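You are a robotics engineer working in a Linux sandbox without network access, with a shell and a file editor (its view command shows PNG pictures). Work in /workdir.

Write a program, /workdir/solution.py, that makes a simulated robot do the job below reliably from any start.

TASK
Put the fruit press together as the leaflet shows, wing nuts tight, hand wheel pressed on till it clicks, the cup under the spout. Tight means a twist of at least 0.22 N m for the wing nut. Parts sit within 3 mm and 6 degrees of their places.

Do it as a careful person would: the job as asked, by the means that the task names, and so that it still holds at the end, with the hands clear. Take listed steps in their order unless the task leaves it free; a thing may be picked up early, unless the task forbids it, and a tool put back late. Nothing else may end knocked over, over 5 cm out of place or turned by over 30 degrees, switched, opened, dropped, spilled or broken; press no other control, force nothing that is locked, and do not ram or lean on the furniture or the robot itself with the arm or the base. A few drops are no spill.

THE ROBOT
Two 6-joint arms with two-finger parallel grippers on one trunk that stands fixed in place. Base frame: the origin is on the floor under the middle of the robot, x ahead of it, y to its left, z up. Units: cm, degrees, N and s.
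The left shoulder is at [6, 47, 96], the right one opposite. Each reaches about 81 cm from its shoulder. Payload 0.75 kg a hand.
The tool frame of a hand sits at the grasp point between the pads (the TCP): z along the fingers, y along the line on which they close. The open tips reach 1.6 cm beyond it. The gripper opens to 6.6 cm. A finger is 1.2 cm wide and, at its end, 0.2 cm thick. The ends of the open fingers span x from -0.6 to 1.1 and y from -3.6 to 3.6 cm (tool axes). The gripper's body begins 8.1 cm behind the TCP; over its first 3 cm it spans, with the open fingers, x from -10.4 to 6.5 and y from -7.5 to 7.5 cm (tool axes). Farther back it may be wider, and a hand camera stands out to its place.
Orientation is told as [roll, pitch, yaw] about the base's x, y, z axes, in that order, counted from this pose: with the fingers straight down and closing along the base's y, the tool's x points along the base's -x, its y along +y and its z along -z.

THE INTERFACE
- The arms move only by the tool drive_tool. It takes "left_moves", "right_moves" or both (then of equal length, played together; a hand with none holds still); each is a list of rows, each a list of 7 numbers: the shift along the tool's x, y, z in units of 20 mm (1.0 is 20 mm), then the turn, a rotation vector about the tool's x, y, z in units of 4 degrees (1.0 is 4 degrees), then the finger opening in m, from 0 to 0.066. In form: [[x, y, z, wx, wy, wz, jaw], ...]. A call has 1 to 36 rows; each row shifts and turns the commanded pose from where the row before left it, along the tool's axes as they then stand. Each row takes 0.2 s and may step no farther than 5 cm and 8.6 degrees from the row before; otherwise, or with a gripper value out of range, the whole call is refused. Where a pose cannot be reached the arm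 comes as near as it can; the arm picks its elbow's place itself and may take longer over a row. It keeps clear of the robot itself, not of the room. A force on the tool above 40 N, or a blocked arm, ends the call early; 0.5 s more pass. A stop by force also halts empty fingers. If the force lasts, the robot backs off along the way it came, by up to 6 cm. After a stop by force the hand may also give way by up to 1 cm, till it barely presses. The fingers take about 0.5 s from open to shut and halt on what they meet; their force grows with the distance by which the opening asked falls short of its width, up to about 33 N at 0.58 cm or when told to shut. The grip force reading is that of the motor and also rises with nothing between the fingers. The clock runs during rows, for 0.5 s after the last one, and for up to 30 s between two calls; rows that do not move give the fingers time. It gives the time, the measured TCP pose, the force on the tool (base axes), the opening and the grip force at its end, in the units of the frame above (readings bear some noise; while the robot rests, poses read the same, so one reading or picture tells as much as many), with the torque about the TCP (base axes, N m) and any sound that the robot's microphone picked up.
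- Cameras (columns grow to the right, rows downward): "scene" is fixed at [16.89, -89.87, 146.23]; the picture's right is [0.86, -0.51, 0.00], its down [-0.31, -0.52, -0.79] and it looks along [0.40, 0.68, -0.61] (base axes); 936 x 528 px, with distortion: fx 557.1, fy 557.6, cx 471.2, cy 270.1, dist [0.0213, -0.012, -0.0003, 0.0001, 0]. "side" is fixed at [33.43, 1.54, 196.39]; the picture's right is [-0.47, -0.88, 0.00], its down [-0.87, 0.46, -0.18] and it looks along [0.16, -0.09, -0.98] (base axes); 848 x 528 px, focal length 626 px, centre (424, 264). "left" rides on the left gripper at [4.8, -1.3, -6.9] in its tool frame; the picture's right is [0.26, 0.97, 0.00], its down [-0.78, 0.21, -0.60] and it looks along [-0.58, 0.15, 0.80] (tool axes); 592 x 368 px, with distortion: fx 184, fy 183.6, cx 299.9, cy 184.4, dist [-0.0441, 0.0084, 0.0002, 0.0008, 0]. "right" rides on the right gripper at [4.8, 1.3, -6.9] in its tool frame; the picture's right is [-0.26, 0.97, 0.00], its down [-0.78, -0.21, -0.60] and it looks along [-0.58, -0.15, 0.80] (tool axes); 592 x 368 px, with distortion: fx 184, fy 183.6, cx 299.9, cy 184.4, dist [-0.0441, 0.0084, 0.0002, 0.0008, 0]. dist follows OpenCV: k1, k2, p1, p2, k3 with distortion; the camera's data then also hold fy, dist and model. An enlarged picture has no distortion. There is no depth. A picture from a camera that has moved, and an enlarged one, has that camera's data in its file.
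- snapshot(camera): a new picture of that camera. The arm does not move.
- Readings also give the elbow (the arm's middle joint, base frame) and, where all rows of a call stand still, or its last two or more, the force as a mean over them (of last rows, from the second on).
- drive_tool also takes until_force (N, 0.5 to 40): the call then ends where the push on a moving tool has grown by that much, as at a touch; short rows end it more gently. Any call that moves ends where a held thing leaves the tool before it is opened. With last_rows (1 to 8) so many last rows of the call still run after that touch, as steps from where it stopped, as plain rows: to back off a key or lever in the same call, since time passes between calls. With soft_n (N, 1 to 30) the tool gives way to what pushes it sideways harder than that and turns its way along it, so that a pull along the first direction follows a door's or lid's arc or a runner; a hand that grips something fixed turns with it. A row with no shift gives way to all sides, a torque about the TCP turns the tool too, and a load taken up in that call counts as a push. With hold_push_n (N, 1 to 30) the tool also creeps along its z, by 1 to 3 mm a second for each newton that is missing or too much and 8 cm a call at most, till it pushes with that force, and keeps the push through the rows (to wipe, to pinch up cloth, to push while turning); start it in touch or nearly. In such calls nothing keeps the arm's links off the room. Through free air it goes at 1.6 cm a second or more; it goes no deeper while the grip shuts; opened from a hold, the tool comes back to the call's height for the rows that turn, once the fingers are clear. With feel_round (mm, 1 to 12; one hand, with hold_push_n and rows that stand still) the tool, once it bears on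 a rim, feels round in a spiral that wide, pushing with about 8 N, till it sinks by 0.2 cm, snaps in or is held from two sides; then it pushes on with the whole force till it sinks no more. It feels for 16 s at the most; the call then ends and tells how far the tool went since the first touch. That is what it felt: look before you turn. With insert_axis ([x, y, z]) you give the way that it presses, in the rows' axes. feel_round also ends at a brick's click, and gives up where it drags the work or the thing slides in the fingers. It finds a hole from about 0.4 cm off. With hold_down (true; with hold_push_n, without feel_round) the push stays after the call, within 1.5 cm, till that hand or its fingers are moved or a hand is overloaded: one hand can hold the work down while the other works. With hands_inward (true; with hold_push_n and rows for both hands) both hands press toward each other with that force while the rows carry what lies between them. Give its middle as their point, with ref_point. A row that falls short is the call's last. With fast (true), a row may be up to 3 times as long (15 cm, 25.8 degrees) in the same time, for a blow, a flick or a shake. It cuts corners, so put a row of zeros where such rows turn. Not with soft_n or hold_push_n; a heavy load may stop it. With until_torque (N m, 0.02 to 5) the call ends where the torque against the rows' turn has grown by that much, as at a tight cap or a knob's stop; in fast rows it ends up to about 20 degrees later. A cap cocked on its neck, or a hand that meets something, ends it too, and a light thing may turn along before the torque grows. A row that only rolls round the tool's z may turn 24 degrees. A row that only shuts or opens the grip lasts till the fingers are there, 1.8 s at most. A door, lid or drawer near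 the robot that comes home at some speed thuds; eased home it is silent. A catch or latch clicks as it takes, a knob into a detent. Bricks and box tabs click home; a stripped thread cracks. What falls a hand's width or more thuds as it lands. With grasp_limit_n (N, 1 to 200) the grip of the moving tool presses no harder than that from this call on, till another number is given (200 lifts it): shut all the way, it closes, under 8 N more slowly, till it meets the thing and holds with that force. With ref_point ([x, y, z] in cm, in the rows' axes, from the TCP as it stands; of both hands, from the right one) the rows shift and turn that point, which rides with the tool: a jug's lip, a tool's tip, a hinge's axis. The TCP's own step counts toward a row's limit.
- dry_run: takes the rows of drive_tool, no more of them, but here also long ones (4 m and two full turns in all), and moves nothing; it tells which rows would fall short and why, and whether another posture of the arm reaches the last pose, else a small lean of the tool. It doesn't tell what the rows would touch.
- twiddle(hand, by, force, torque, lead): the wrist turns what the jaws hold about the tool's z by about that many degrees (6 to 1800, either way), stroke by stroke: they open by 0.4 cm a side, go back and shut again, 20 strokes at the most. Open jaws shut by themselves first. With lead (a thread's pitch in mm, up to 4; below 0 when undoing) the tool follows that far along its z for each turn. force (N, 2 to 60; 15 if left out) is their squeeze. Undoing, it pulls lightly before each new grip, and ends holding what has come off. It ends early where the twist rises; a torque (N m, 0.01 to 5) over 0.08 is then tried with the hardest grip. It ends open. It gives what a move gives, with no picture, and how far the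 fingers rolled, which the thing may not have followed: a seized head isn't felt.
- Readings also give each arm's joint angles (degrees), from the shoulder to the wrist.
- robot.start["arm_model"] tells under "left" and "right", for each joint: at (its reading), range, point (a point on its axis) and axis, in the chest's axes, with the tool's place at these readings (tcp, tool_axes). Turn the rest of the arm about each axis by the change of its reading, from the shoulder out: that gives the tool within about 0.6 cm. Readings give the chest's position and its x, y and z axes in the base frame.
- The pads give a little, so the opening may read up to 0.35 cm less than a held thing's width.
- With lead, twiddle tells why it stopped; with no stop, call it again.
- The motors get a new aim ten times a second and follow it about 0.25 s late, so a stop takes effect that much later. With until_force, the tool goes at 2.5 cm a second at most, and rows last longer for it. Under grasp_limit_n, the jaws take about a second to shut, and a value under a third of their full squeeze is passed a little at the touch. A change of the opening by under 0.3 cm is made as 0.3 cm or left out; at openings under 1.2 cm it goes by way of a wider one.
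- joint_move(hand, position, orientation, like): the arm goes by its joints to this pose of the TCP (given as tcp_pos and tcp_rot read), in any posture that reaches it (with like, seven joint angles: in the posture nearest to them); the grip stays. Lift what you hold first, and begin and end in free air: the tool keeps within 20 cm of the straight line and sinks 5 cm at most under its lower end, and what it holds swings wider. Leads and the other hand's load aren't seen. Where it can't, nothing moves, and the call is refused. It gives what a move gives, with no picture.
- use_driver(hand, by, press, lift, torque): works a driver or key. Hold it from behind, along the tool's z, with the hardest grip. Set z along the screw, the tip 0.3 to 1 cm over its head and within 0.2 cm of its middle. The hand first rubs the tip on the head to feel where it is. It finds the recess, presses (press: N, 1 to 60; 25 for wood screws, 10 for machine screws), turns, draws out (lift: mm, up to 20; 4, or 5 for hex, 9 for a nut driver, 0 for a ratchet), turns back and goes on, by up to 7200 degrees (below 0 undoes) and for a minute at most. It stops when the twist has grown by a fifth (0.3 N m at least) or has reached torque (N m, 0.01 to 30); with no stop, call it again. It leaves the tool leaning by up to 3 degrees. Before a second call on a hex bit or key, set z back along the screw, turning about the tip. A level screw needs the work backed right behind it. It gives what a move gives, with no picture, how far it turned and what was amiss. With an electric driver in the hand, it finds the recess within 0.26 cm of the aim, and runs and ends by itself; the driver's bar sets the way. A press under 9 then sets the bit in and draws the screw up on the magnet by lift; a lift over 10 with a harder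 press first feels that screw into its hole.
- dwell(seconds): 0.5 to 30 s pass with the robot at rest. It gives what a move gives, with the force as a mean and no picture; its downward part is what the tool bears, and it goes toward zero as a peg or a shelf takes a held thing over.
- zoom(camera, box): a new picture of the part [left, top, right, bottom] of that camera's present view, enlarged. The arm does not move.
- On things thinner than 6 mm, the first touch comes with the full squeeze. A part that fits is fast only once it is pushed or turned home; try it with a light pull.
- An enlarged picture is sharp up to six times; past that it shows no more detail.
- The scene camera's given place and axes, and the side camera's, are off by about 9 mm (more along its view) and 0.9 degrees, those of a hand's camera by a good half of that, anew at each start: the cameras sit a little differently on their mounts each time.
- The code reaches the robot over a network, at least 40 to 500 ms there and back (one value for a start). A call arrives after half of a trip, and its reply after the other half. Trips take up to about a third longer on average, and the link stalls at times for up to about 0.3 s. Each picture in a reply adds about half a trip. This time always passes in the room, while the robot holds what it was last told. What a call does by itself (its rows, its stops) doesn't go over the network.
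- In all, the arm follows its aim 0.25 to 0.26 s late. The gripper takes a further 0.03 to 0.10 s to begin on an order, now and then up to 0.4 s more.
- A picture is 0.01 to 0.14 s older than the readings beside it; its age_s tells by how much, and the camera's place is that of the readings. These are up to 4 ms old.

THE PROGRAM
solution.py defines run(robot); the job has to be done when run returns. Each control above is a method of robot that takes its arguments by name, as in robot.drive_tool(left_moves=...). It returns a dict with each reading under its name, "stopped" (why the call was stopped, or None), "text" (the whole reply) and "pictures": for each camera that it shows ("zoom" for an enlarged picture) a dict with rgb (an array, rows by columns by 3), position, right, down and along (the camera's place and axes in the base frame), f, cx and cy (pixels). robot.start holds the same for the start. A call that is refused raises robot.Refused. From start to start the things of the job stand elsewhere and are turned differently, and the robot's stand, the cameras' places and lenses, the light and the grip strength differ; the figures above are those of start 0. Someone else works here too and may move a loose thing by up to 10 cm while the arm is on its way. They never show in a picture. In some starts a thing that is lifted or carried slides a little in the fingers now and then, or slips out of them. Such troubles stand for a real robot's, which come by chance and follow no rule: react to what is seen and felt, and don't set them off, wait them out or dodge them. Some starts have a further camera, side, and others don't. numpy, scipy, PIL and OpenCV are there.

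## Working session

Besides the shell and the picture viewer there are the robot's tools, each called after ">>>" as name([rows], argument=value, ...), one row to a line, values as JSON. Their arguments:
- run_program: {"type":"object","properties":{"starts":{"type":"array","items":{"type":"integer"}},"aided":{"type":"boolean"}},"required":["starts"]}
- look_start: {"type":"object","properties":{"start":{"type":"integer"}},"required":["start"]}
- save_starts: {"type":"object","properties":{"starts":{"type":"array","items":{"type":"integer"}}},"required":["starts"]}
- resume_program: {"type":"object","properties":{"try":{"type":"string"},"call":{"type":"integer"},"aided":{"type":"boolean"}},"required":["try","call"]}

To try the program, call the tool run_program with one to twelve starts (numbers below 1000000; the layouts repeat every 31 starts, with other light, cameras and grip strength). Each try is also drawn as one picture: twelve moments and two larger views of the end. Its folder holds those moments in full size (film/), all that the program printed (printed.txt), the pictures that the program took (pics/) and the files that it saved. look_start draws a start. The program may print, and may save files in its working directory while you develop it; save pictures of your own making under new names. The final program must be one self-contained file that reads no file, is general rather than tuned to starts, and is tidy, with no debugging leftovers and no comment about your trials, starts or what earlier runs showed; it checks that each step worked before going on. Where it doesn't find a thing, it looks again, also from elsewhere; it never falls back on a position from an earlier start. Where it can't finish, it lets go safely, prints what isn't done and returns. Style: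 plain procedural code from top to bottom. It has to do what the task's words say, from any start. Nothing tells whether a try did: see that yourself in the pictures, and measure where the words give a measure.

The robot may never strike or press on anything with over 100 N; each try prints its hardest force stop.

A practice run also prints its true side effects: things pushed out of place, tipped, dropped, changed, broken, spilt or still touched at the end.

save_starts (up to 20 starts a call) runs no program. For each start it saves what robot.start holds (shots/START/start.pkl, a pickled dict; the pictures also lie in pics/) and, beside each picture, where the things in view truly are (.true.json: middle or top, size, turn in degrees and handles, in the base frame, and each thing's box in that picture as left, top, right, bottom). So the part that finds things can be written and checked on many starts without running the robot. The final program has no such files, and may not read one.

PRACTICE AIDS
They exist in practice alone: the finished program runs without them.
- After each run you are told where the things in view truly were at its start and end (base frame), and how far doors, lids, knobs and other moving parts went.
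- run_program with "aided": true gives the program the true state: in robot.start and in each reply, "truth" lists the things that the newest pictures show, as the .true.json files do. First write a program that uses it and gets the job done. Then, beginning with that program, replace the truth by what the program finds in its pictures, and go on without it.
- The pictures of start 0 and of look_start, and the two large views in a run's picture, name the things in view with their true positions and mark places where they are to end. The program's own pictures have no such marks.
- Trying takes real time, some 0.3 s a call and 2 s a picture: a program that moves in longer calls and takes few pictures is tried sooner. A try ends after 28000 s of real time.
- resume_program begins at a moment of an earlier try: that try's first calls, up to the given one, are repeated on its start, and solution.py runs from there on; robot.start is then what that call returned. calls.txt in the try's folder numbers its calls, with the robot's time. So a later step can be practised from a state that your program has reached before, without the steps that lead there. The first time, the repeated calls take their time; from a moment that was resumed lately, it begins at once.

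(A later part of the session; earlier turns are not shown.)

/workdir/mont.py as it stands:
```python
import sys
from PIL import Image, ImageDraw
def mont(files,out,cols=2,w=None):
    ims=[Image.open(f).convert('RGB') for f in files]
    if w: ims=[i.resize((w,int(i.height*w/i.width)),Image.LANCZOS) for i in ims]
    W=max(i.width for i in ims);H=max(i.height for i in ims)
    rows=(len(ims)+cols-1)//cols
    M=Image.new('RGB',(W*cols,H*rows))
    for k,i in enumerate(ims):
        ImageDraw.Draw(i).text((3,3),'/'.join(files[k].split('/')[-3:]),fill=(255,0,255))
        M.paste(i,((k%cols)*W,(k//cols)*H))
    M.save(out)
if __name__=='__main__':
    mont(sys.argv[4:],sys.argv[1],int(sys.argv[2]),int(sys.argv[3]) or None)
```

View /tmp/a.png

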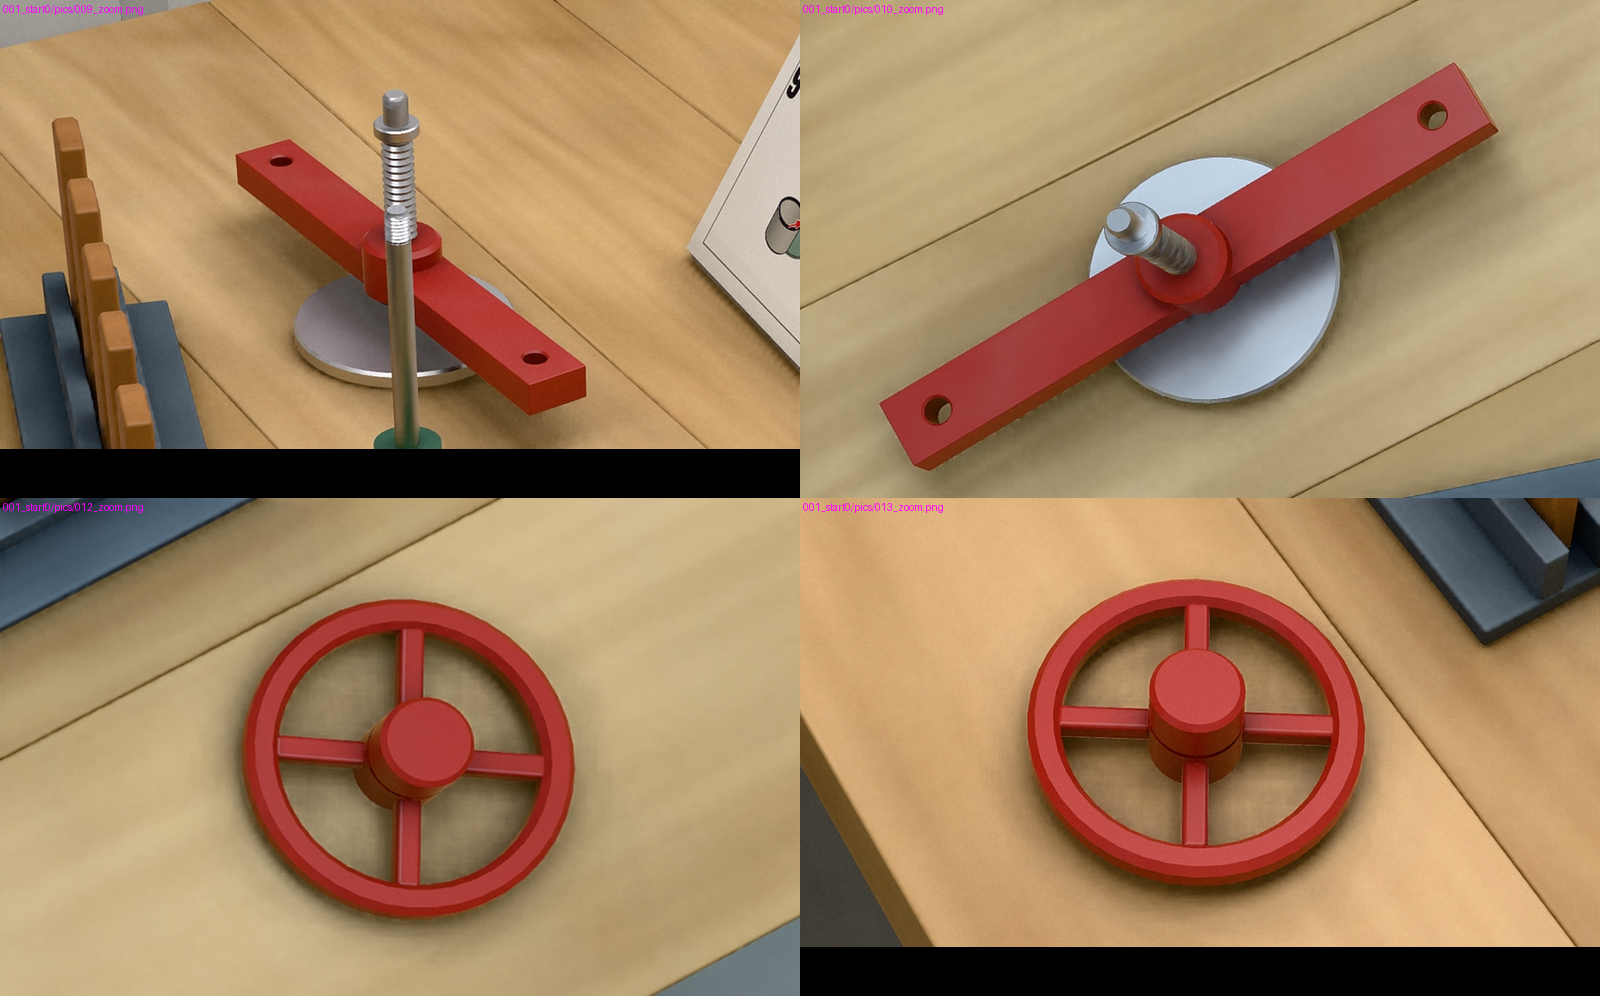

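View /tmp/b.png

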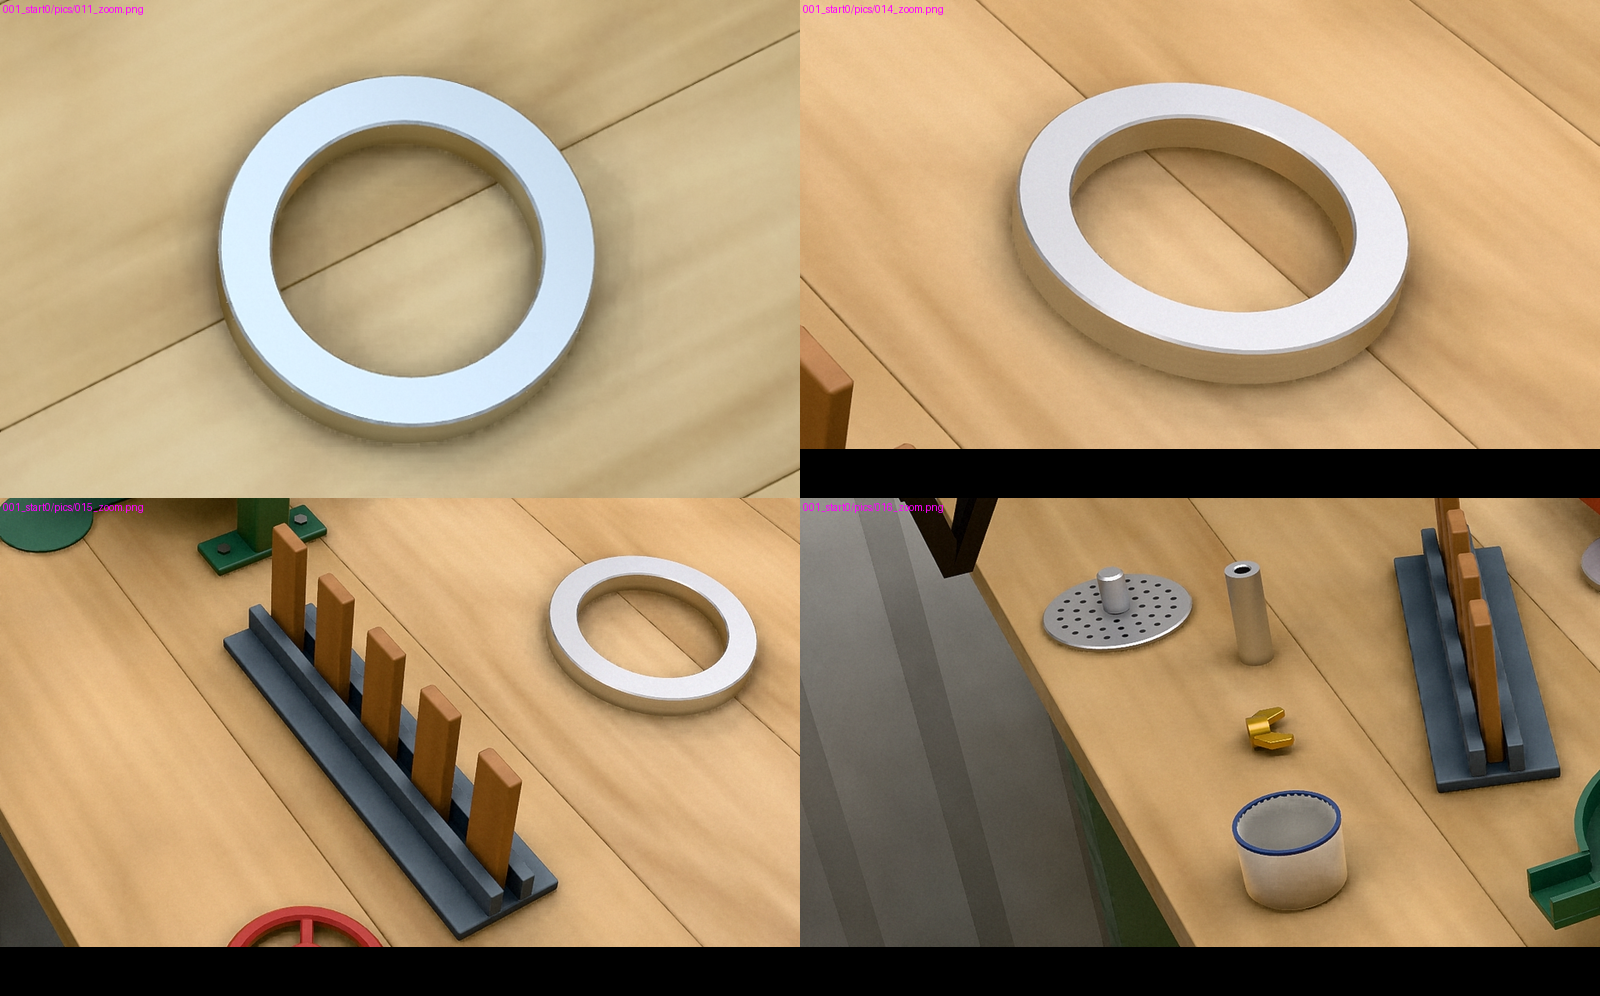

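>>> save_starts(starts=[20,21,22,23,24,25,26,27,28,29,30,31,32,33,34,35,36,37,38,39])

```text
shots/20: start.pkl, pics/000_scene.true.json, pics/000_right.true.json, pics/000_left.true.json, pics/000_side.true.json
shots/21: start.pkl, pics/000_scene.true.json, pics/000_right.true.json, pics/000_left.true.json, pics/000_side.true.json
shots/22: start.pkl, pics/000_scene.true.json, pics/000_right.true.json, pics/000_left.true.json, pics/000_side.true.json
shots/23: start.pkl, pics/000_scene.true.json, pics/000_right.true.json, pics/000_left.true.json, pics/000_side.true.json
shots/24: start.pkl, pics/000_scene.true.json, pics/000_right.true.json, pics/000_left.true.json, pics/000_side.true.json
shots/25: start.pkl, pics/000_scene.true.json, pics/000_right.true.json, pics/000_left.true.json, pics/000_side.true.json
shots/26: start.pkl, pics/000_scene.true.json, pics/000_right.true.json, pics/000_left.true.json, pics/000_side.true.json
shots/27: start.pkl, pics/000_scene.true.json, pics/000_right.true.json, pics/000_left.true.json, pics/000_side.true.json
shots/28: start.pkl, pics/000_scene.true.json, pics/000_right.true.json, pics/000_left.true.json, pics/000_side.true.json
shots/29: start.pkl, pics/000_scene.true.json, pics/000_right.true.json, pics/000_left.true.json, pics/000_side.true.json
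shots/30: start.pkl, pics/000_scene.true.json, pics/000_right.true.json, pics/000_left.true.json, pics/000_side.true.json
shots/31: start.pkl, pics/000_scene.true.json, pics/000_right.true.json, pics/000_left.true.json, pics/000_side.true.json
shots/32: start.pkl, pics/000_scene.true.json, pics/000_right.true.json, pics/000_left.true.json, pics/000_side.true.json
shots/33: start.pkl, pics/000_scene.true.json, pics/000_right.true.json, pics/000_left.true.json, pics/000_side.true.json
shots/34: start.pkl, pics/000_scene.true.json, pics/000_right.true.json, pics/000_left.true.json, pics/000_side.true.json
shots/35: start.pkl, pics/000_scene.true.json, pics/000_right.true.json, pics/000_left.true.json, pics/000_side.true.json
shots/36: start.pkl, pics/000_scene.true.json, pics/000_right.true.json, pics/000_left.true.json, pics/000_side.true.json
shots/37: start.pkl, pics/000_scene.true.json, pics/000_right.true.json, pics/000_left.true.json, pics/000_side.true.json
shots/38: start.pkl, pics/000_scene.true.json, pics/000_right.true.json, pics/000_left.true.json, pics/000_side.true.json
shots/39: start.pkl, pics/000_scene.true.json, pics/000_right.true.json, pics/000_left.true.json, pics/000_side.true.json
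```

```bash
cd /workdir; python3 mont.py /tmp/a.png 3 620 $(for i in 1 2 3 4 5 6 7 8 9 10 11 12; do echo shots/$i/pics/000_side.png; done);python3 mont.py /tmp/b.png 3 620 $(for i in 1 2 3 4 5 6 7 8 9 10 11 12; do echo shots/$i/pics/000_scene.png; done)
```

```text
(no output)
```

View /tmp/a.png

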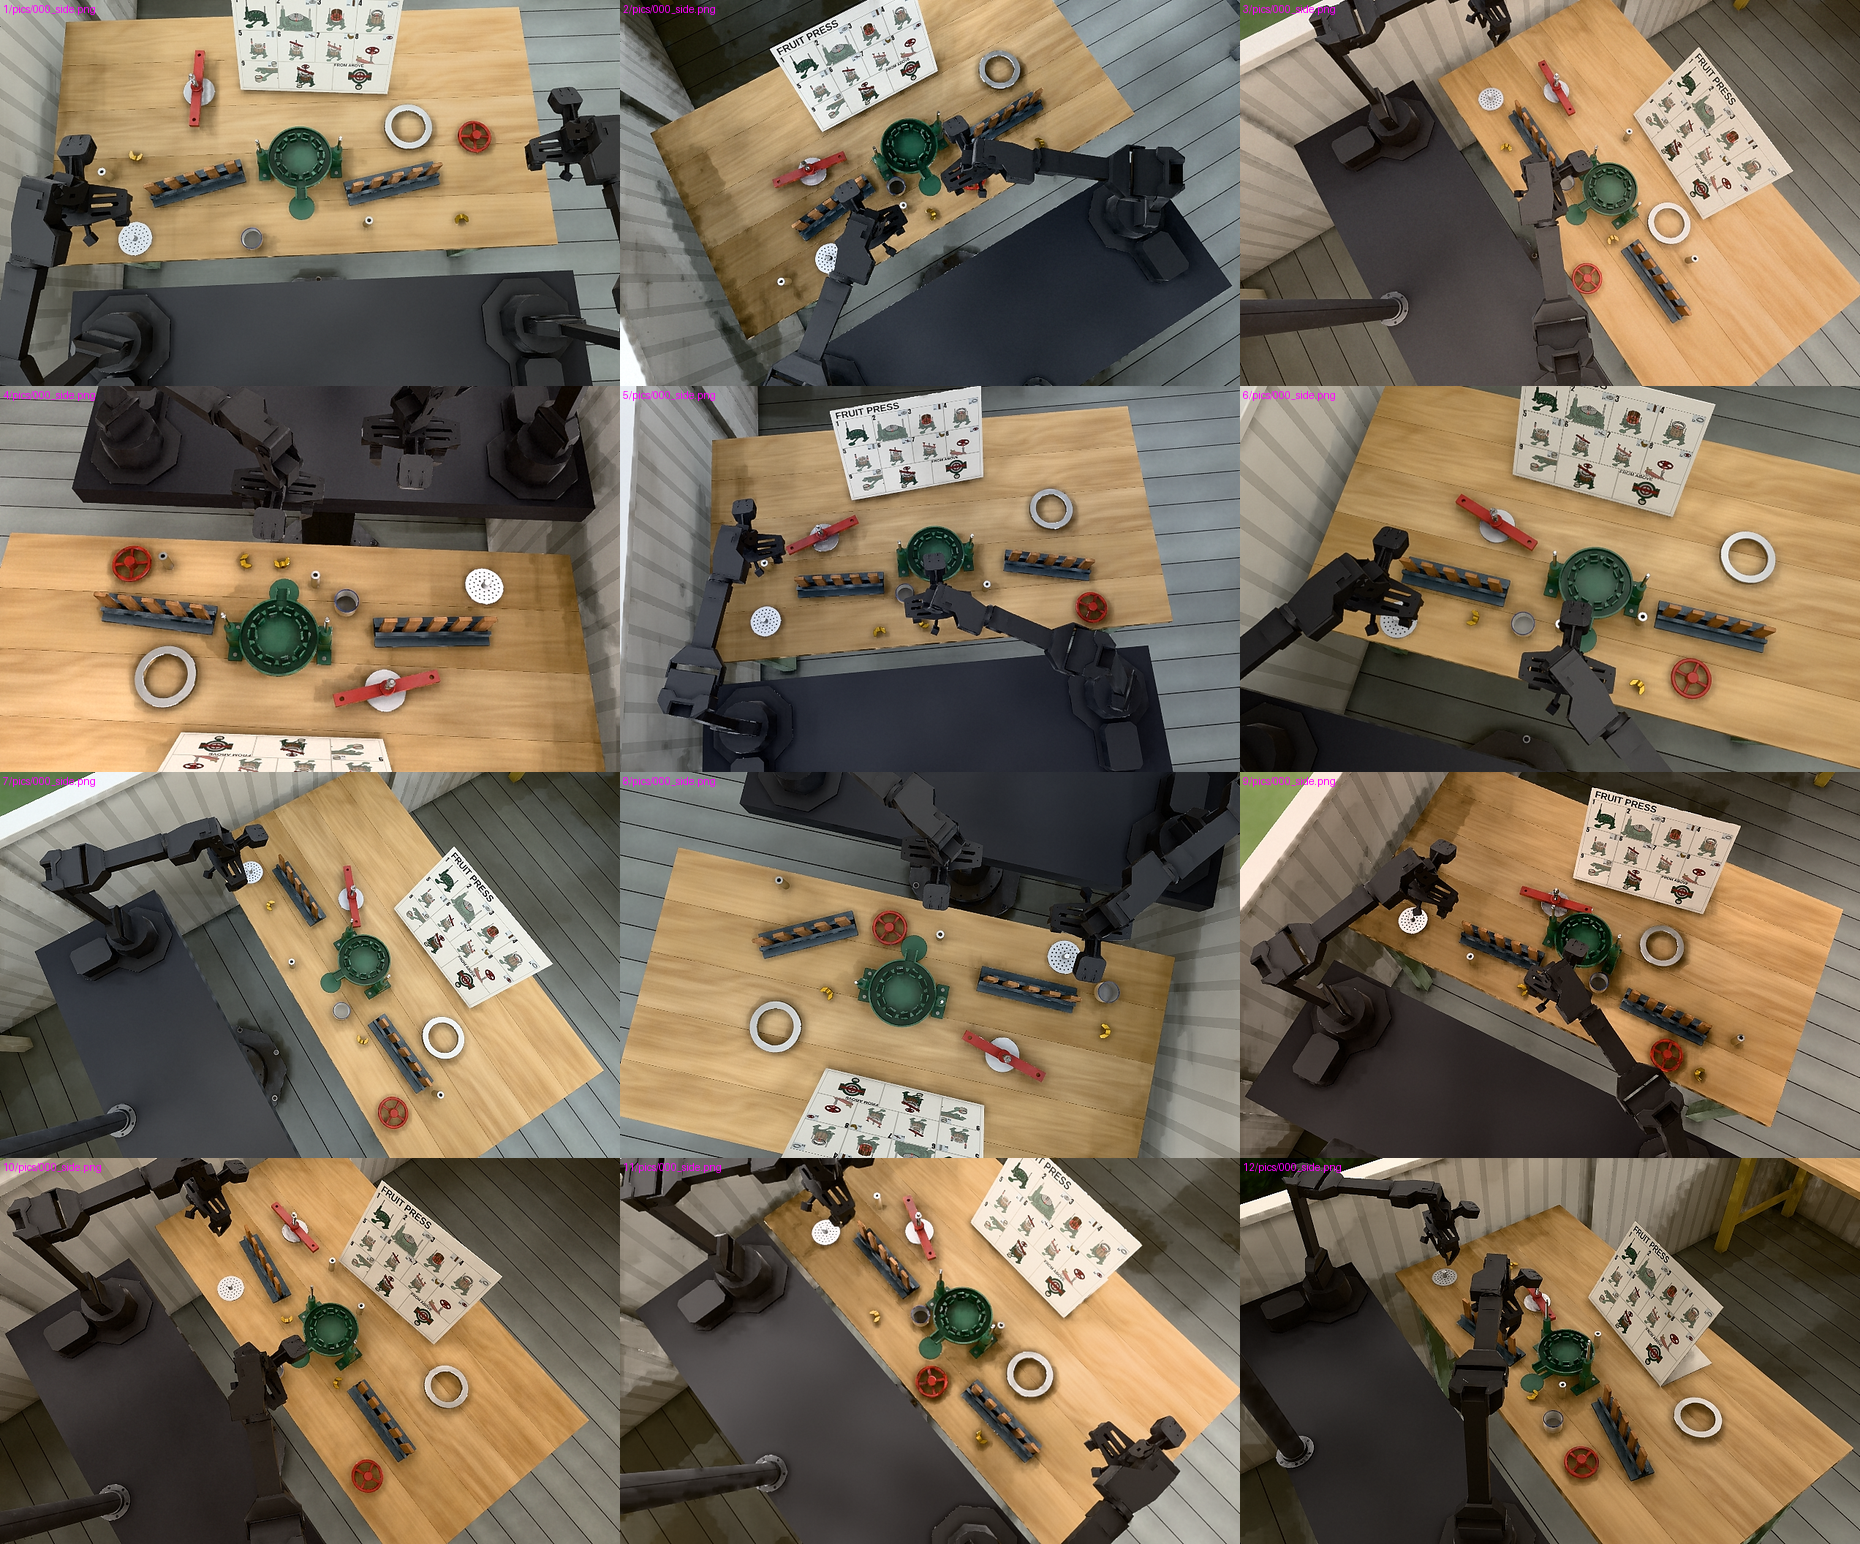

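View /tmp/b.png

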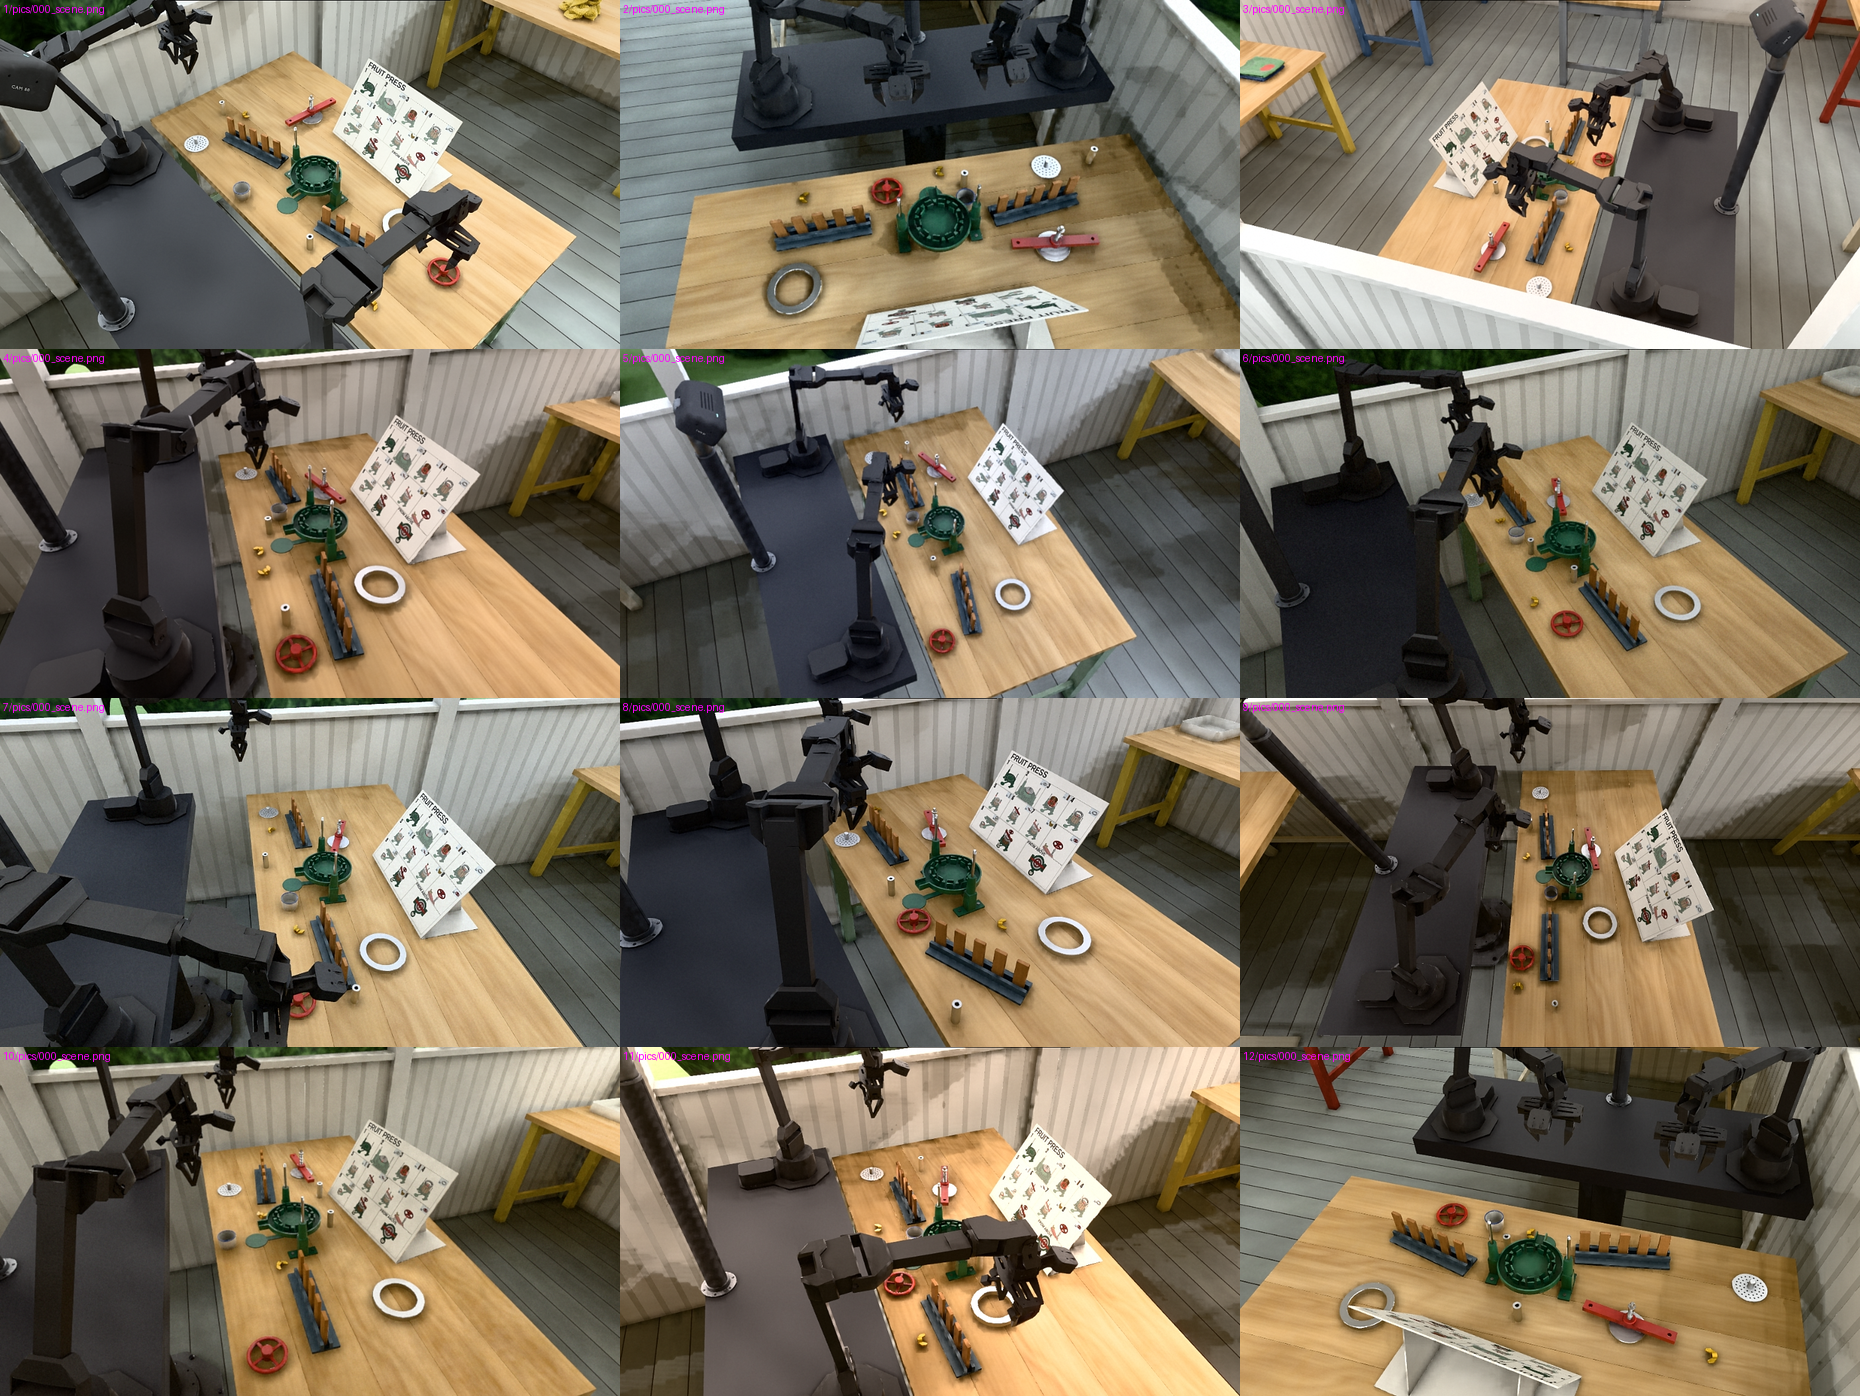

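```bash
cd /workdir; cat > stats.py <<'EOF'
import json,glob,pickle,numpy as np
for s in range(40):
    st=pickle.load(open(f'shots/{s}/start.pkl','rb'))
    th={}
    for f in glob.glob(f'shots/{s}/pics/*.true.json'):
        for t in json.load(open(f))['things']:
            th[(t['name'],tuple(t.get('centre',t.get('top',[]))))]=t
    P=st['pictures']
    o=f"{s:2d} "+' '.join(f"{k[:2]}{np.round(P[k]['position']).astype(int).tolist()}f{P[k]['f']:.0f}{P[k]['rgb'].shape[1]}" for k in ('scene','side') if k in P)
    o+=f" L{np.round(st['left_tcp_pos']).astype(int).tolist()} R{np.round(st['right_tcp_pos']).astype(int).tolist()} hf{P['left']['f']:.0f} {P['left']['rgb'].shape[:2]} ch{st['chest position']}"
    print(o)
    if s<31:
      print('     ',' '.join(f"{t['name'].split()[-1][:4]}({t['centre'][0]:.0f},{t['centre'][1]:.0f}"+(f",{t['yaw']:.0f})" if 'yoke' in t['name'] else ')') for k,t in sorted(th.items()) if 'stave' not in t['name']), 'z',set(t['foot_top_z'][0] for t in th.values()), set(t['yaw'] for t in th.values() if 'stave' in t['name']))
EOF
python3 stats.py
```

```text
 0 sc[17, -90, 146]f557936 si[33, 2, 196]f626848 L[31, 18, 109] R[27, -10, 107] hf184 (368, 592) ch[0.0, 0.02, 95.99]
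      hoop(77,-40) cup(41,5) slee(39,-11) slee(47,27) yoke(72,25,94) disc(41,36) z {74.8, 74.0} {-90.0, -106.0}
 1 sc[-19, -72, 194]f709936 si[13, 4, 196]f629848 L[29, 40, 114] R[39, -47, 103] hf184 (368, 592) ch[-0.01, -0.0, 96.01]
      hoop(59,-26) cup(30,18) slee(32,-12) slee(48,57) yoke(73,33,177) disc(31,49) z {74.8, 74.0} {-79.0, -76.0}
 2 sc[110, -16, 176]f625936 si[19, 9, 197]f561848 L[32, 14, 104] R[33, -11, 104] hf184 (368, 592) ch[-0.0, -0.01, 95.98]
      hoop(64,-44) cup(47,4) slee(39,45) slee(40,5) yoke(65,24,83) disc(38,32) z {74.8, 74.0} {-83.0, -89.0}
 3 sc[5, 128, 211]f709936 si[17, -22, 190]f504848 L[41, 41, 110] R[29, -2, 104] hf184 (368, 592) ch[-0.01, 0.02, 95.98]
      hoop(60,-24) cup(40,5) slee(58,-36) slee(67,7) yoke(57,35,-96) disc(37,46) z {74.8, 74.0} {-92.0, -90.0}
 4 sc[24, -87, 143]f517936 si[78, -2, 184]f684848 L[27, 11, 110] R[34, -10, 104] hf184 (368, 592) ch[0.02, -0.01, 96.0]
      hoop(58,-34) cup(40,4) slee(32,-38) slee(35,-3) yoke(59,13,106) disc(34,37) z {74.8, 74.0} {-87.0, -95.0}
 5 sc[3, -109, 233]f709936 si[4, 1, 229]f725848 L[44, 38, 104] R[28, -4, 104] hf184 (368, 592) ch[-0.0, 0.01, 96.01]
      hoop(63,-42) cup(40,5) slee(40,-19) slee(52,45) yoke(60,28,111) disc(36,46) z {74.8, 74.0} {-102.0, -92.0}
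 6 sc[4, -110, 179]f709936 si[24, -8, 198]f725848 L[38, 24, 104] R[34, -9, 104] hf184 (368, 592) ch[-0.01, -0.02, 95.99]
      hoop(77,-44) cup(47,4) slee(49,-4) slee(55,-22) yoke(70,17,71) disc(41,33) z {74.8, 74.0} {-89.0}
 7 sc[41, -87, 158]f543936 si[34, -15, 201]f526848 L[40, 37, 109] R[40, -59, 103] hf184 (368, 592) ch[0.0, 0.01, 95.99]
      hoop(74,-29) cup(50,-5) slee(45,16) slee(62,-42) yoke(75,27,-113) disc(49,54) z {74.8, 74.0} {-88.0, -87.0}
 8 sc[7, -84, 150]f588936 si[55, -2, 201]f659848 L[35, 23, 104] R[28, -7, 104] hf184 (368, 592) ch[0.02, 0.0, 96.01]
      hoop(71,-40) cup(43,41) slee(34,-47) slee(38,-4) yoke(65,18,74) disc(36,29) z {74.8, 74.0} {-63.0, -91.0}
 9 sc[48, -59, 180]f423936 si[-2, -16, 225]f725848 L[35, 32, 112] R[29, -3, 104] hf184 (368, 592) ch[-0.01, -0.01, 96.0]
      hoop(66,-22) cup(46,-9) slee(36,27) slee(48,-51) yoke(64,13,-83) disc(40,51) z {74.8, 74.0} {-87.0, -90.0}
10 sc[32, -82, 146]f540936 si[27, -22, 193]f528848 L[42, 39, 107] R[29, -3, 104] hf184 (368, 592) ch[0.01, 0.0, 96.0]
      hoop(74,-30) cup(34,6) slee(67,6) slee(70,23) yoke(68,42,93) disc(38,38) z {74.8, 74.0} {-92.0, -98.0}
11 sc[4, -99, 177]f709936 si[14, -23, 190]f550848 L[30, 29, 112] R[39, -47, 103] hf184 (368, 592) ch[-0.01, -0.03, 95.99]
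      hoop(49,-25) cup(36,9) slee(51,46) slee(51,-9) yoke(55,31,70) disc(32,50) z {74.8, 74.0} {-88.0, -92.0}
12 sc[125, 14, 176]f709936 si[-7, -89, 200]f725848 L[36, 22, 104] R[34, -10, 104] hf184 (368, 592) ch[-0.01, -0.01, 95.99]
      hoop(74,-47) cup(39,-26) slee(47,-19) slee(67,-10) yoke(63,17,81) disc(43,46) z {74.8, 74.0} {-80.0, -104.0}
13 sc[-35, -120, 207]f709936 si[38, -23, 201]f439848 L[38, 31, 107] R[40, -61, 103] hf184 (368, 592) ch[0.0, -0.01, 96.0]
      hoop(66,-30) cup(66,8) slee(44,20) slee(67,-6) yoke(65,30,-99) disc(43,50) z {74.8, 74.0} {-99.0, -89.0}
14 sc[-18, 116, 207]f709936 si[4, -18, 192]f647848 L[33, 26, 104] R[38, -65, 106] hf184 (368, 592) ch[0.01, -0.01, 96.0]
      hoop(67,-39) cup(38,4) slee(39,-19) slee(40,-26) yoke(62,15,82) disc(31,30) z {74.8, 74.0} {-84.0, -105.0}
15 sc[17, -54, 183]f438936 si[62, 6, 202]f694848 L[30, 19, 112] R[29, -3, 104] hf184 (368, 592) ch[-0.03, 0.01, 96.01]
      hoop(73,-33) cup(35,7) slee(31,-38) slee(37,18) yoke(60,22,-66) disc(46,48) z {74.8, 74.0} {-70.0, -92.0}
16 sc[14, -75, 159]f497936 si[68, 47, 224]f713848 L[36, 26, 109] R[28, -6, 104] hf184 (368, 592) ch[-0.01, -0.01, 96.01]
      hoop(71,-33) cup(38,23) slee(30,14) slee(38,5) yoke(58,21,-89) disc(39,48) z {74.8, 74.0} {-93.0, -75.0}
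17 sc[8, -123, 210]f709936 si[29, -6, 193]f590848 L[34, 35, 113] R[39, -47, 103] hf184 (368, 592) ch[-0.0, -0.01, 96.0]
      hoop(70,-37) cup(44,20) slee(51,-2) slee(53,15) yoke(73,30,-92) disc(47,44) z {74.8, 74.0} {-80.0, -89.0}
18 sc[117, -46, 150]f522936 si[16, -29, 195]f518848 L[29, 20, 111] R[34, -10, 104] hf184 (368, 592) ch[-0.0, -0.01, 96.0]
      hoop(65,-42) cup(36,-20) slee(28,-23) slee(52,4) yoke(52,20,97) disc(28,34) z {74.8, 74.0} {-90.0}
19 sc[44, 81, 150]f468936 si[34, -4, 199]f689848 L[32, 28, 113] R[38, -63, 103] hf184 (368, 592) ch[0.01, -0.0, 95.99]
      hoop(76,-27) cup(50,5) slee(60,8) slee(61,-13) yoke(74,13,71) disc(44,35) z {74.8, 74.0} {-93.0, -90.0}
20 sc[-89, -131, 232]f709936 si[15, -20, 194]f703848 L[35, 23, 104] R[34, -9, 104] hf184 (368, 592) ch[0.01, -0.01, 95.99]
      hoop(71,-38) cup(32,-1) slee(45,-2) slee(54,-23) yoke(60,9,94) disc(33,29) z {74.8, 74.0} {-93.0, -92.0}
21 sc[-30, -82, 194]f709936 si[62, 27, 226]f663848 L[32, 15, 104] R[32, -14, 104] hf184 (368, 592) ch[-0.02, 0.01, 95.97]
      hoop(61,-44) cup(38,-24) slee(32,17) slee(62,-19) yoke(59,28,177) disc(28,27) z {74.8, 74.0} {-99.0, -89.0}
22 sc[-4, -42, 176]f632936 si[21, 41, 190]f454848 L[32, 36, 110] R[39, -47, 103] hf184 (368, 592) ch[0.02, -0.0, 96.0]
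      hoop(60,-26) cup(36,12) slee(54,21) slee(63,-11) yoke(58,42,101) disc(30,51) z {74.8, 74.0} {-87.0, -90.0}
23 sc[13, -90, 146]f580936 si[24, -15, 196]f530848 L[33, 26, 110] R[28, -5, 108] hf184 (368, 592) ch[-0.01, -0.0, 96.0]
      hoop(64,-45) cup(33,0) slee(34,27) slee(58,-20) yoke(60,6,-102) disc(65,32) z {74.8, 74.0} {-83.0, -91.0}
24 sc[98, -60, 161]f586936 si[10, -2, 193]f685848 L[33, 36, 112] R[29, -2, 104] hf184 (368, 592) ch[0.0, -0.01, 95.98]
      hoop(57,-22) cup(33,22) slee(30,10) slee(31,30) yoke(67,38,-68) disc(36,46) z {74.8, 74.0} {-92.0, -73.0}
25 sc[21, 64, 203]f675936 si[24, -27, 187]f485848 L[31, 18, 107] R[27, -11, 107] hf184 (368, 592) ch[0.01, -0.02, 95.98]
      hoop(64,-32) cup(53,7) slee(39,-16) slee(42,-24) yoke(63,5,-90) disc(54,35) z {74.8, 74.0} {-88.0, -92.0}
26 sc[33, -74, 157]f481936 si[14, -34, 216]f725848 L[29, 20, 112] R[28, -8, 110] hf184 (368, 592) ch[-0.02, -0.01, 96.0]
      hoop(69,-30) cup(39,-1) slee(45,22) slee(72,-43) yoke(68,12,74) disc(41,14) z {74.8, 74.0} {-91.0, -97.0}
27 sc[40, 76, 156]f502936 si[15, -35, 193]f532848 L[31, 17, 110] R[27, -10, 109] hf184 (368, 592) ch[0.01, 0.0, 96.0]
      hoop(74,-39) cup(32,-13) slee(40,1) slee(55,-58) yoke(64,7,-86) disc(38,36) z {74.8, 74.0} {-78.0, -90.0}
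28 sc[9, -76, 144]f604936 si[23, -14, 189]f493848 L[32, 28, 115] R[28, -7, 104] hf184 (368, 592) ch[-0.0, -0.01, 95.99]
      hoop(74,-28) cup(41,16) slee(34,20) slee(35,-31) yoke(63,26,-100) disc(39,36) z {74.8, 74.0} {-101.0, -90.0}
29 sc[113, 16, 166]f709936 si[5, -9, 229]f725848 L[31, 16, 104] R[34, -11, 104] hf184 (368, 592) ch[-0.01, -0.01, 95.99]
      hoop(63,-37) cup(40,-1) slee(35,-44) slee(56,42) yoke(63,10,86) disc(35,30) z {74.8, 74.0} {-86.0, -92.0}
30 sc[40, -55, 178]f470936 si[0, -16, 227]f725848 L[36, 33, 107] R[29, -1, 104] hf184 (368, 592) ch[-0.01, 0.02, 96.01]
      hoop(58,-33) cup(31,14) slee(38,-9) slee(46,-15) yoke(59,37,73) disc(33,54) z {74.8, 74.0} {-87.0, -91.0}
31 sc[10, -66, 170]f520936 si[34, 17, 194]f388848 L[38, 25, 104] R[28, -9, 107] hf184 (368, 592) ch[0.02, 0.01, 96.01]
32 sc[-45, -74, 169]f709936 si[8, -9, 194]f622848 L[30, 42, 114] R[39, -47, 103] hf184 (368, 592) ch[-0.01, -0.01, 96.0]
33 sc[10, 78, 154]f549936 si[-1, -6, 229]f725848 L[26, 12, 109] R[33, -11, 104] hf184 (368, 592) ch[-0.0, 0.02, 95.98]
34 sc[81, -63, 162]f507936 si[18, -18, 191]f523848 L[27, 23, 115] R[28, -5, 104] hf184 (368, 592) ch[0.01, 0.0, 96.0]
35 sc[25, -62, 172]f462936 si[4, -4, 222]f725848 L[26, 12, 108] R[33, -14, 104] hf184 (368, 592) ch[0.0, 0.01, 95.99]
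36 sc[-1, -113, 228]f709936 si[44, 12, 198]f495848 L[45, 37, 104] R[28, -5, 104] hf184 (368, 592) ch[-0.01, 0.0, 96.01]
37 sc[20, -74, 177]f641936 si[32, -14, 199]f618848 L[31, 16, 104] R[36, -68, 103] hf184 (368, 592) ch[-0.01, -0.0, 95.99]
38 sc[18, 52, 179]f455936 si[34, -18, 193]f491848 L[31, 38, 111] R[39, -47, 103] hf184 (368, 592) ch[-0.0, -0.01, 95.99]
39 sc[18, -86, 153]f568936 si[24, -21, 198]f582848 L[34, 24, 107] R[28, -7, 108] hf184 (368, 592) ch[0.0, 0.0, 96.02]
```

```bash
cd /workdir; python3 - <<'EOF'
import json,glob,collections,pickle
S=collections.defaultdict(set)
for f in glob.glob('shots/*/pics/*.true.json'):
    d=json.load(open(f))
    for t in d['things']:
        S[t['name']].add((tuple(t['size']),tuple(t['foot_top_z']),t['tilt'],tuple(sorted(t.keys()))))
for k,v in S.items(): print(k,v)
for s in range(0,40,5):
    st=pickle.load(open(f'shots/{s}/start.pkl','rb'))
    print({k:v for k,v in st['pictures']['left'].items() if k in('f','fy','cx','cy','dist')},st['arm_model']['left']['point'][0])
EOF
python3 -c "import numba" ; python3 -c "import torch"; python3 -c "import matplotlib; print(matplotlib.__version__)"; python3 -c "import sklearn"; pip list 2>/dev/null | head -50; which gcc
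```

```text
oak stave {((2.8, 1.0, 9.0), (74.8, 83.8), 0, ('centre', 'foot_top_z', 'name', 'size', 'tilt', 'yaw')), ((2.8, 1.0, 9.0), (74.8, 83.8), 0, ('box', 'centre', 'foot_top_z', 'name', 'size', 'tilt', 'yaw'))}
post sleeve {((2.0, 1.9, 6.0), (74.0, 80.0), 0, ('box', 'centre', 'foot_top_z', 'name', 'size', 'tilt', 'yaw')), ((2.0, 1.9, 6.0), (74.0, 80.0), 0, ('centre', 'foot_top_z', 'name', 'size', 'tilt', 'yaw'))}
strainer disc {((8.9, 8.9, 3.0), (74.0, 77.0), 0, ('centre', 'foot_top_z', 'name', 'size', 'tilt', 'yaw')), ((8.9, 8.9, 3.0), (74.0, 77.0), 0, ('box', 'centre', 'foot_top_z', 'name', 'size', 'tilt', 'yaw'))}
basket hoop {((13.3, 13.3, 1.5), (74.0, 75.5), 0, ('centre', 'foot_top_z', 'name', 'size', 'tilt', 'yaw')), ((13.3, 13.3, 1.5), (74.0, 75.5), 0, ('box', 'centre', 'foot_top_z', 'name', 'size', 'tilt', 'yaw'))}
press yoke {((22.8, 9.0, 10.6), (74.0, 84.6), 0, ('box', 'centre', 'foot_top_z', 'name', 'size', 'tilt', 'yaw')), ((22.8, 9.0, 10.6), (74.0, 84.6), 0, ('centre', 'foot_top_z', 'name', 'size', 'tilt', 'yaw'))}
enamel juice cup {((5.4, 5.2, 3.8), (74.0, 77.8), 0, ('centre', 'foot_top_z', 'name', 'size', 'tilt', 'yaw')), ((5.4, 5.2, 3.8), (74.0, 77.8), 0, ('box', 'centre', 'foot_top_z', 'name', 'size', 'tilt', 'yaw'))}
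{'f': 184.0, 'cx': 299.9, 'cy': 184.4, 'fy': 183.6, 'dist': array([-0.0441,  0.0084,  0.0002,  0.0008,  0.    ])} [6.0, 47.0, -4.8]
{'f': 184.0, 'cx': 299.9, 'cy': 184.4, 'fy': 183.6, 'dist': array([-0.0441,  0.0084,  0.0002,  0.0008,  0.    ])} [6.0, 47.0, -4.8]
{'f': 184.0, 'cx': 299.9, 'cy': 184.4, 'fy': 183.6, 'dist': array([-0.0441,  0.0084,  0.0002,  0.0008,  0.    ])} [6.0, 47.0, -4.8]
{'f': 184.0, 'cx': 299.9, 'cy': 184.4, 'fy': 183.6, 'dist': array([-0.0441,  0.0084,  0.0002,  0.0008,  0.    ])} [6.0, 47.0, -4.8]
{'f': 184.0, 'cx': 299.9, 'cy': 184.4, 'fy': 183.6, 'dist': array([-0.0441,  0.0084,  0.0002,  0.0008,  0.    ])} [6.0, 47.0, -4.8]
{'f': 184.0, 'cx': 299.9, 'cy': 184.4, 'fy': 183.6, 'dist': array([-0.0441,  0.0084,  0.0002,  0.0008,  0.    ])} [6.0, 47.0, -4.8]
{'f': 184.0, 'cx': 299.9, 'cy': 184.4, 'fy': 183.6, 'dist': array([-0.0441,  0.0084,  0.0002,  0.0008,  0.    ])} [6.0, 47.0, -4.8]
{'f': 184.0, 'cx': 299.9, 'cy': 184.4, 'fy': 183.6, 'dist': array([-0.0441,  0.0084,  0.0002,  0.0008,  0.    ])} [6.0, 47.0, -4.81]Traceback (most recent call last):
  File "<string>", line 1, in <module>
    import numba
ModuleNotFoundError: No module named 'numba'
Traceback (most recent call last):
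  File "<string>", line 1, in <module>
    import torch
ModuleNotFoundError: No module named 'torch'
Traceback (most recent call last):
  File "<string>", line 1, in <module>
    import matplotlib; print(matplotlib.__version__)
    ^^^^^^^^^^^^^^^^^
ModuleNotFoundError: No module named 'matplotlib'
Traceback (most recent call last):
  File "<string>", line 1, in <module>
    import sklearn
ModuleNotFoundError: No module named 'sklearn'
which: no gcc in (/usr/local/sbin:/usr/local/bin:/usr/sbin:/usr/bin:/sbin:/bin)
```

```bash
cd /workdir; cat > solution.py <<'EOF'
import numpy as np, time, os
def run(robot):
    print(os.getcwd(), os.cpu_count())
    def show(r,t0):
        print('real %.2f'%(time.time()-t0), list(r['pictures'].keys()), r['t'], r['right_tcp_pos'], r['right_tcp_rot'], r['right_ft_force'], r['right_finger_gap'], r['stopped'])
    t0=time.time(); r=robot.drive_tool(right_moves=[[0,0,0,0,0,0,0.066]]); show(r,t0); print(r['text'])
    t0=time.time(); r=robot.drive_tool(right_moves=[[-1,0,0,0,0,0,0.066]]*10); show(r,t0); print(r['text'])
    for i in range(4):
        t0=time.time(); r=robot.drive_tool(right_moves=[[0,0,0,0,0,0,0.066]]); show(r,t0)
    for i in range(8):
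        t0=time.time(); r=robot.drive_tool(right_moves=[[0,0.05,0,0,0,0,0.066]]); show(r,t0)
    for i in range(8):
        t0=time.time(); r=robot.drive_tool(right_moves=[[0,-0.05,0,0,0,0,0.066]]); show(r,t0)
    for i in range(8):
        t0=time.time(); r=robot.drive_tool(right_moves=[[0,0,-0.05,0,0,0,0.066]]); show(r,t0)
    t0=time.time(); r=robot.dwell(seconds=2); show(r,t0)
    t0=time.time(); r=robot.snapshot(camera='right'); show(r,t0); print(r['text'])
    t0=time.time(); r=robot.zoom(camera='right',box=[200,100,400,300]); show(r,t0); print(r['text'], r['pictures']['zoom']['rgb'].shape)
    t0=time.time(); r=robot.dry_run(right_moves=[[-30,0,0,0,0,0,0.066]]); print(r)
    t0=time.time(); r=robot.joint_move(hand='left',position=[45,20,100],orientation=[0,0,0]); show(r,t0); print(r['text'])
EOF
```

```text
(no output)
```

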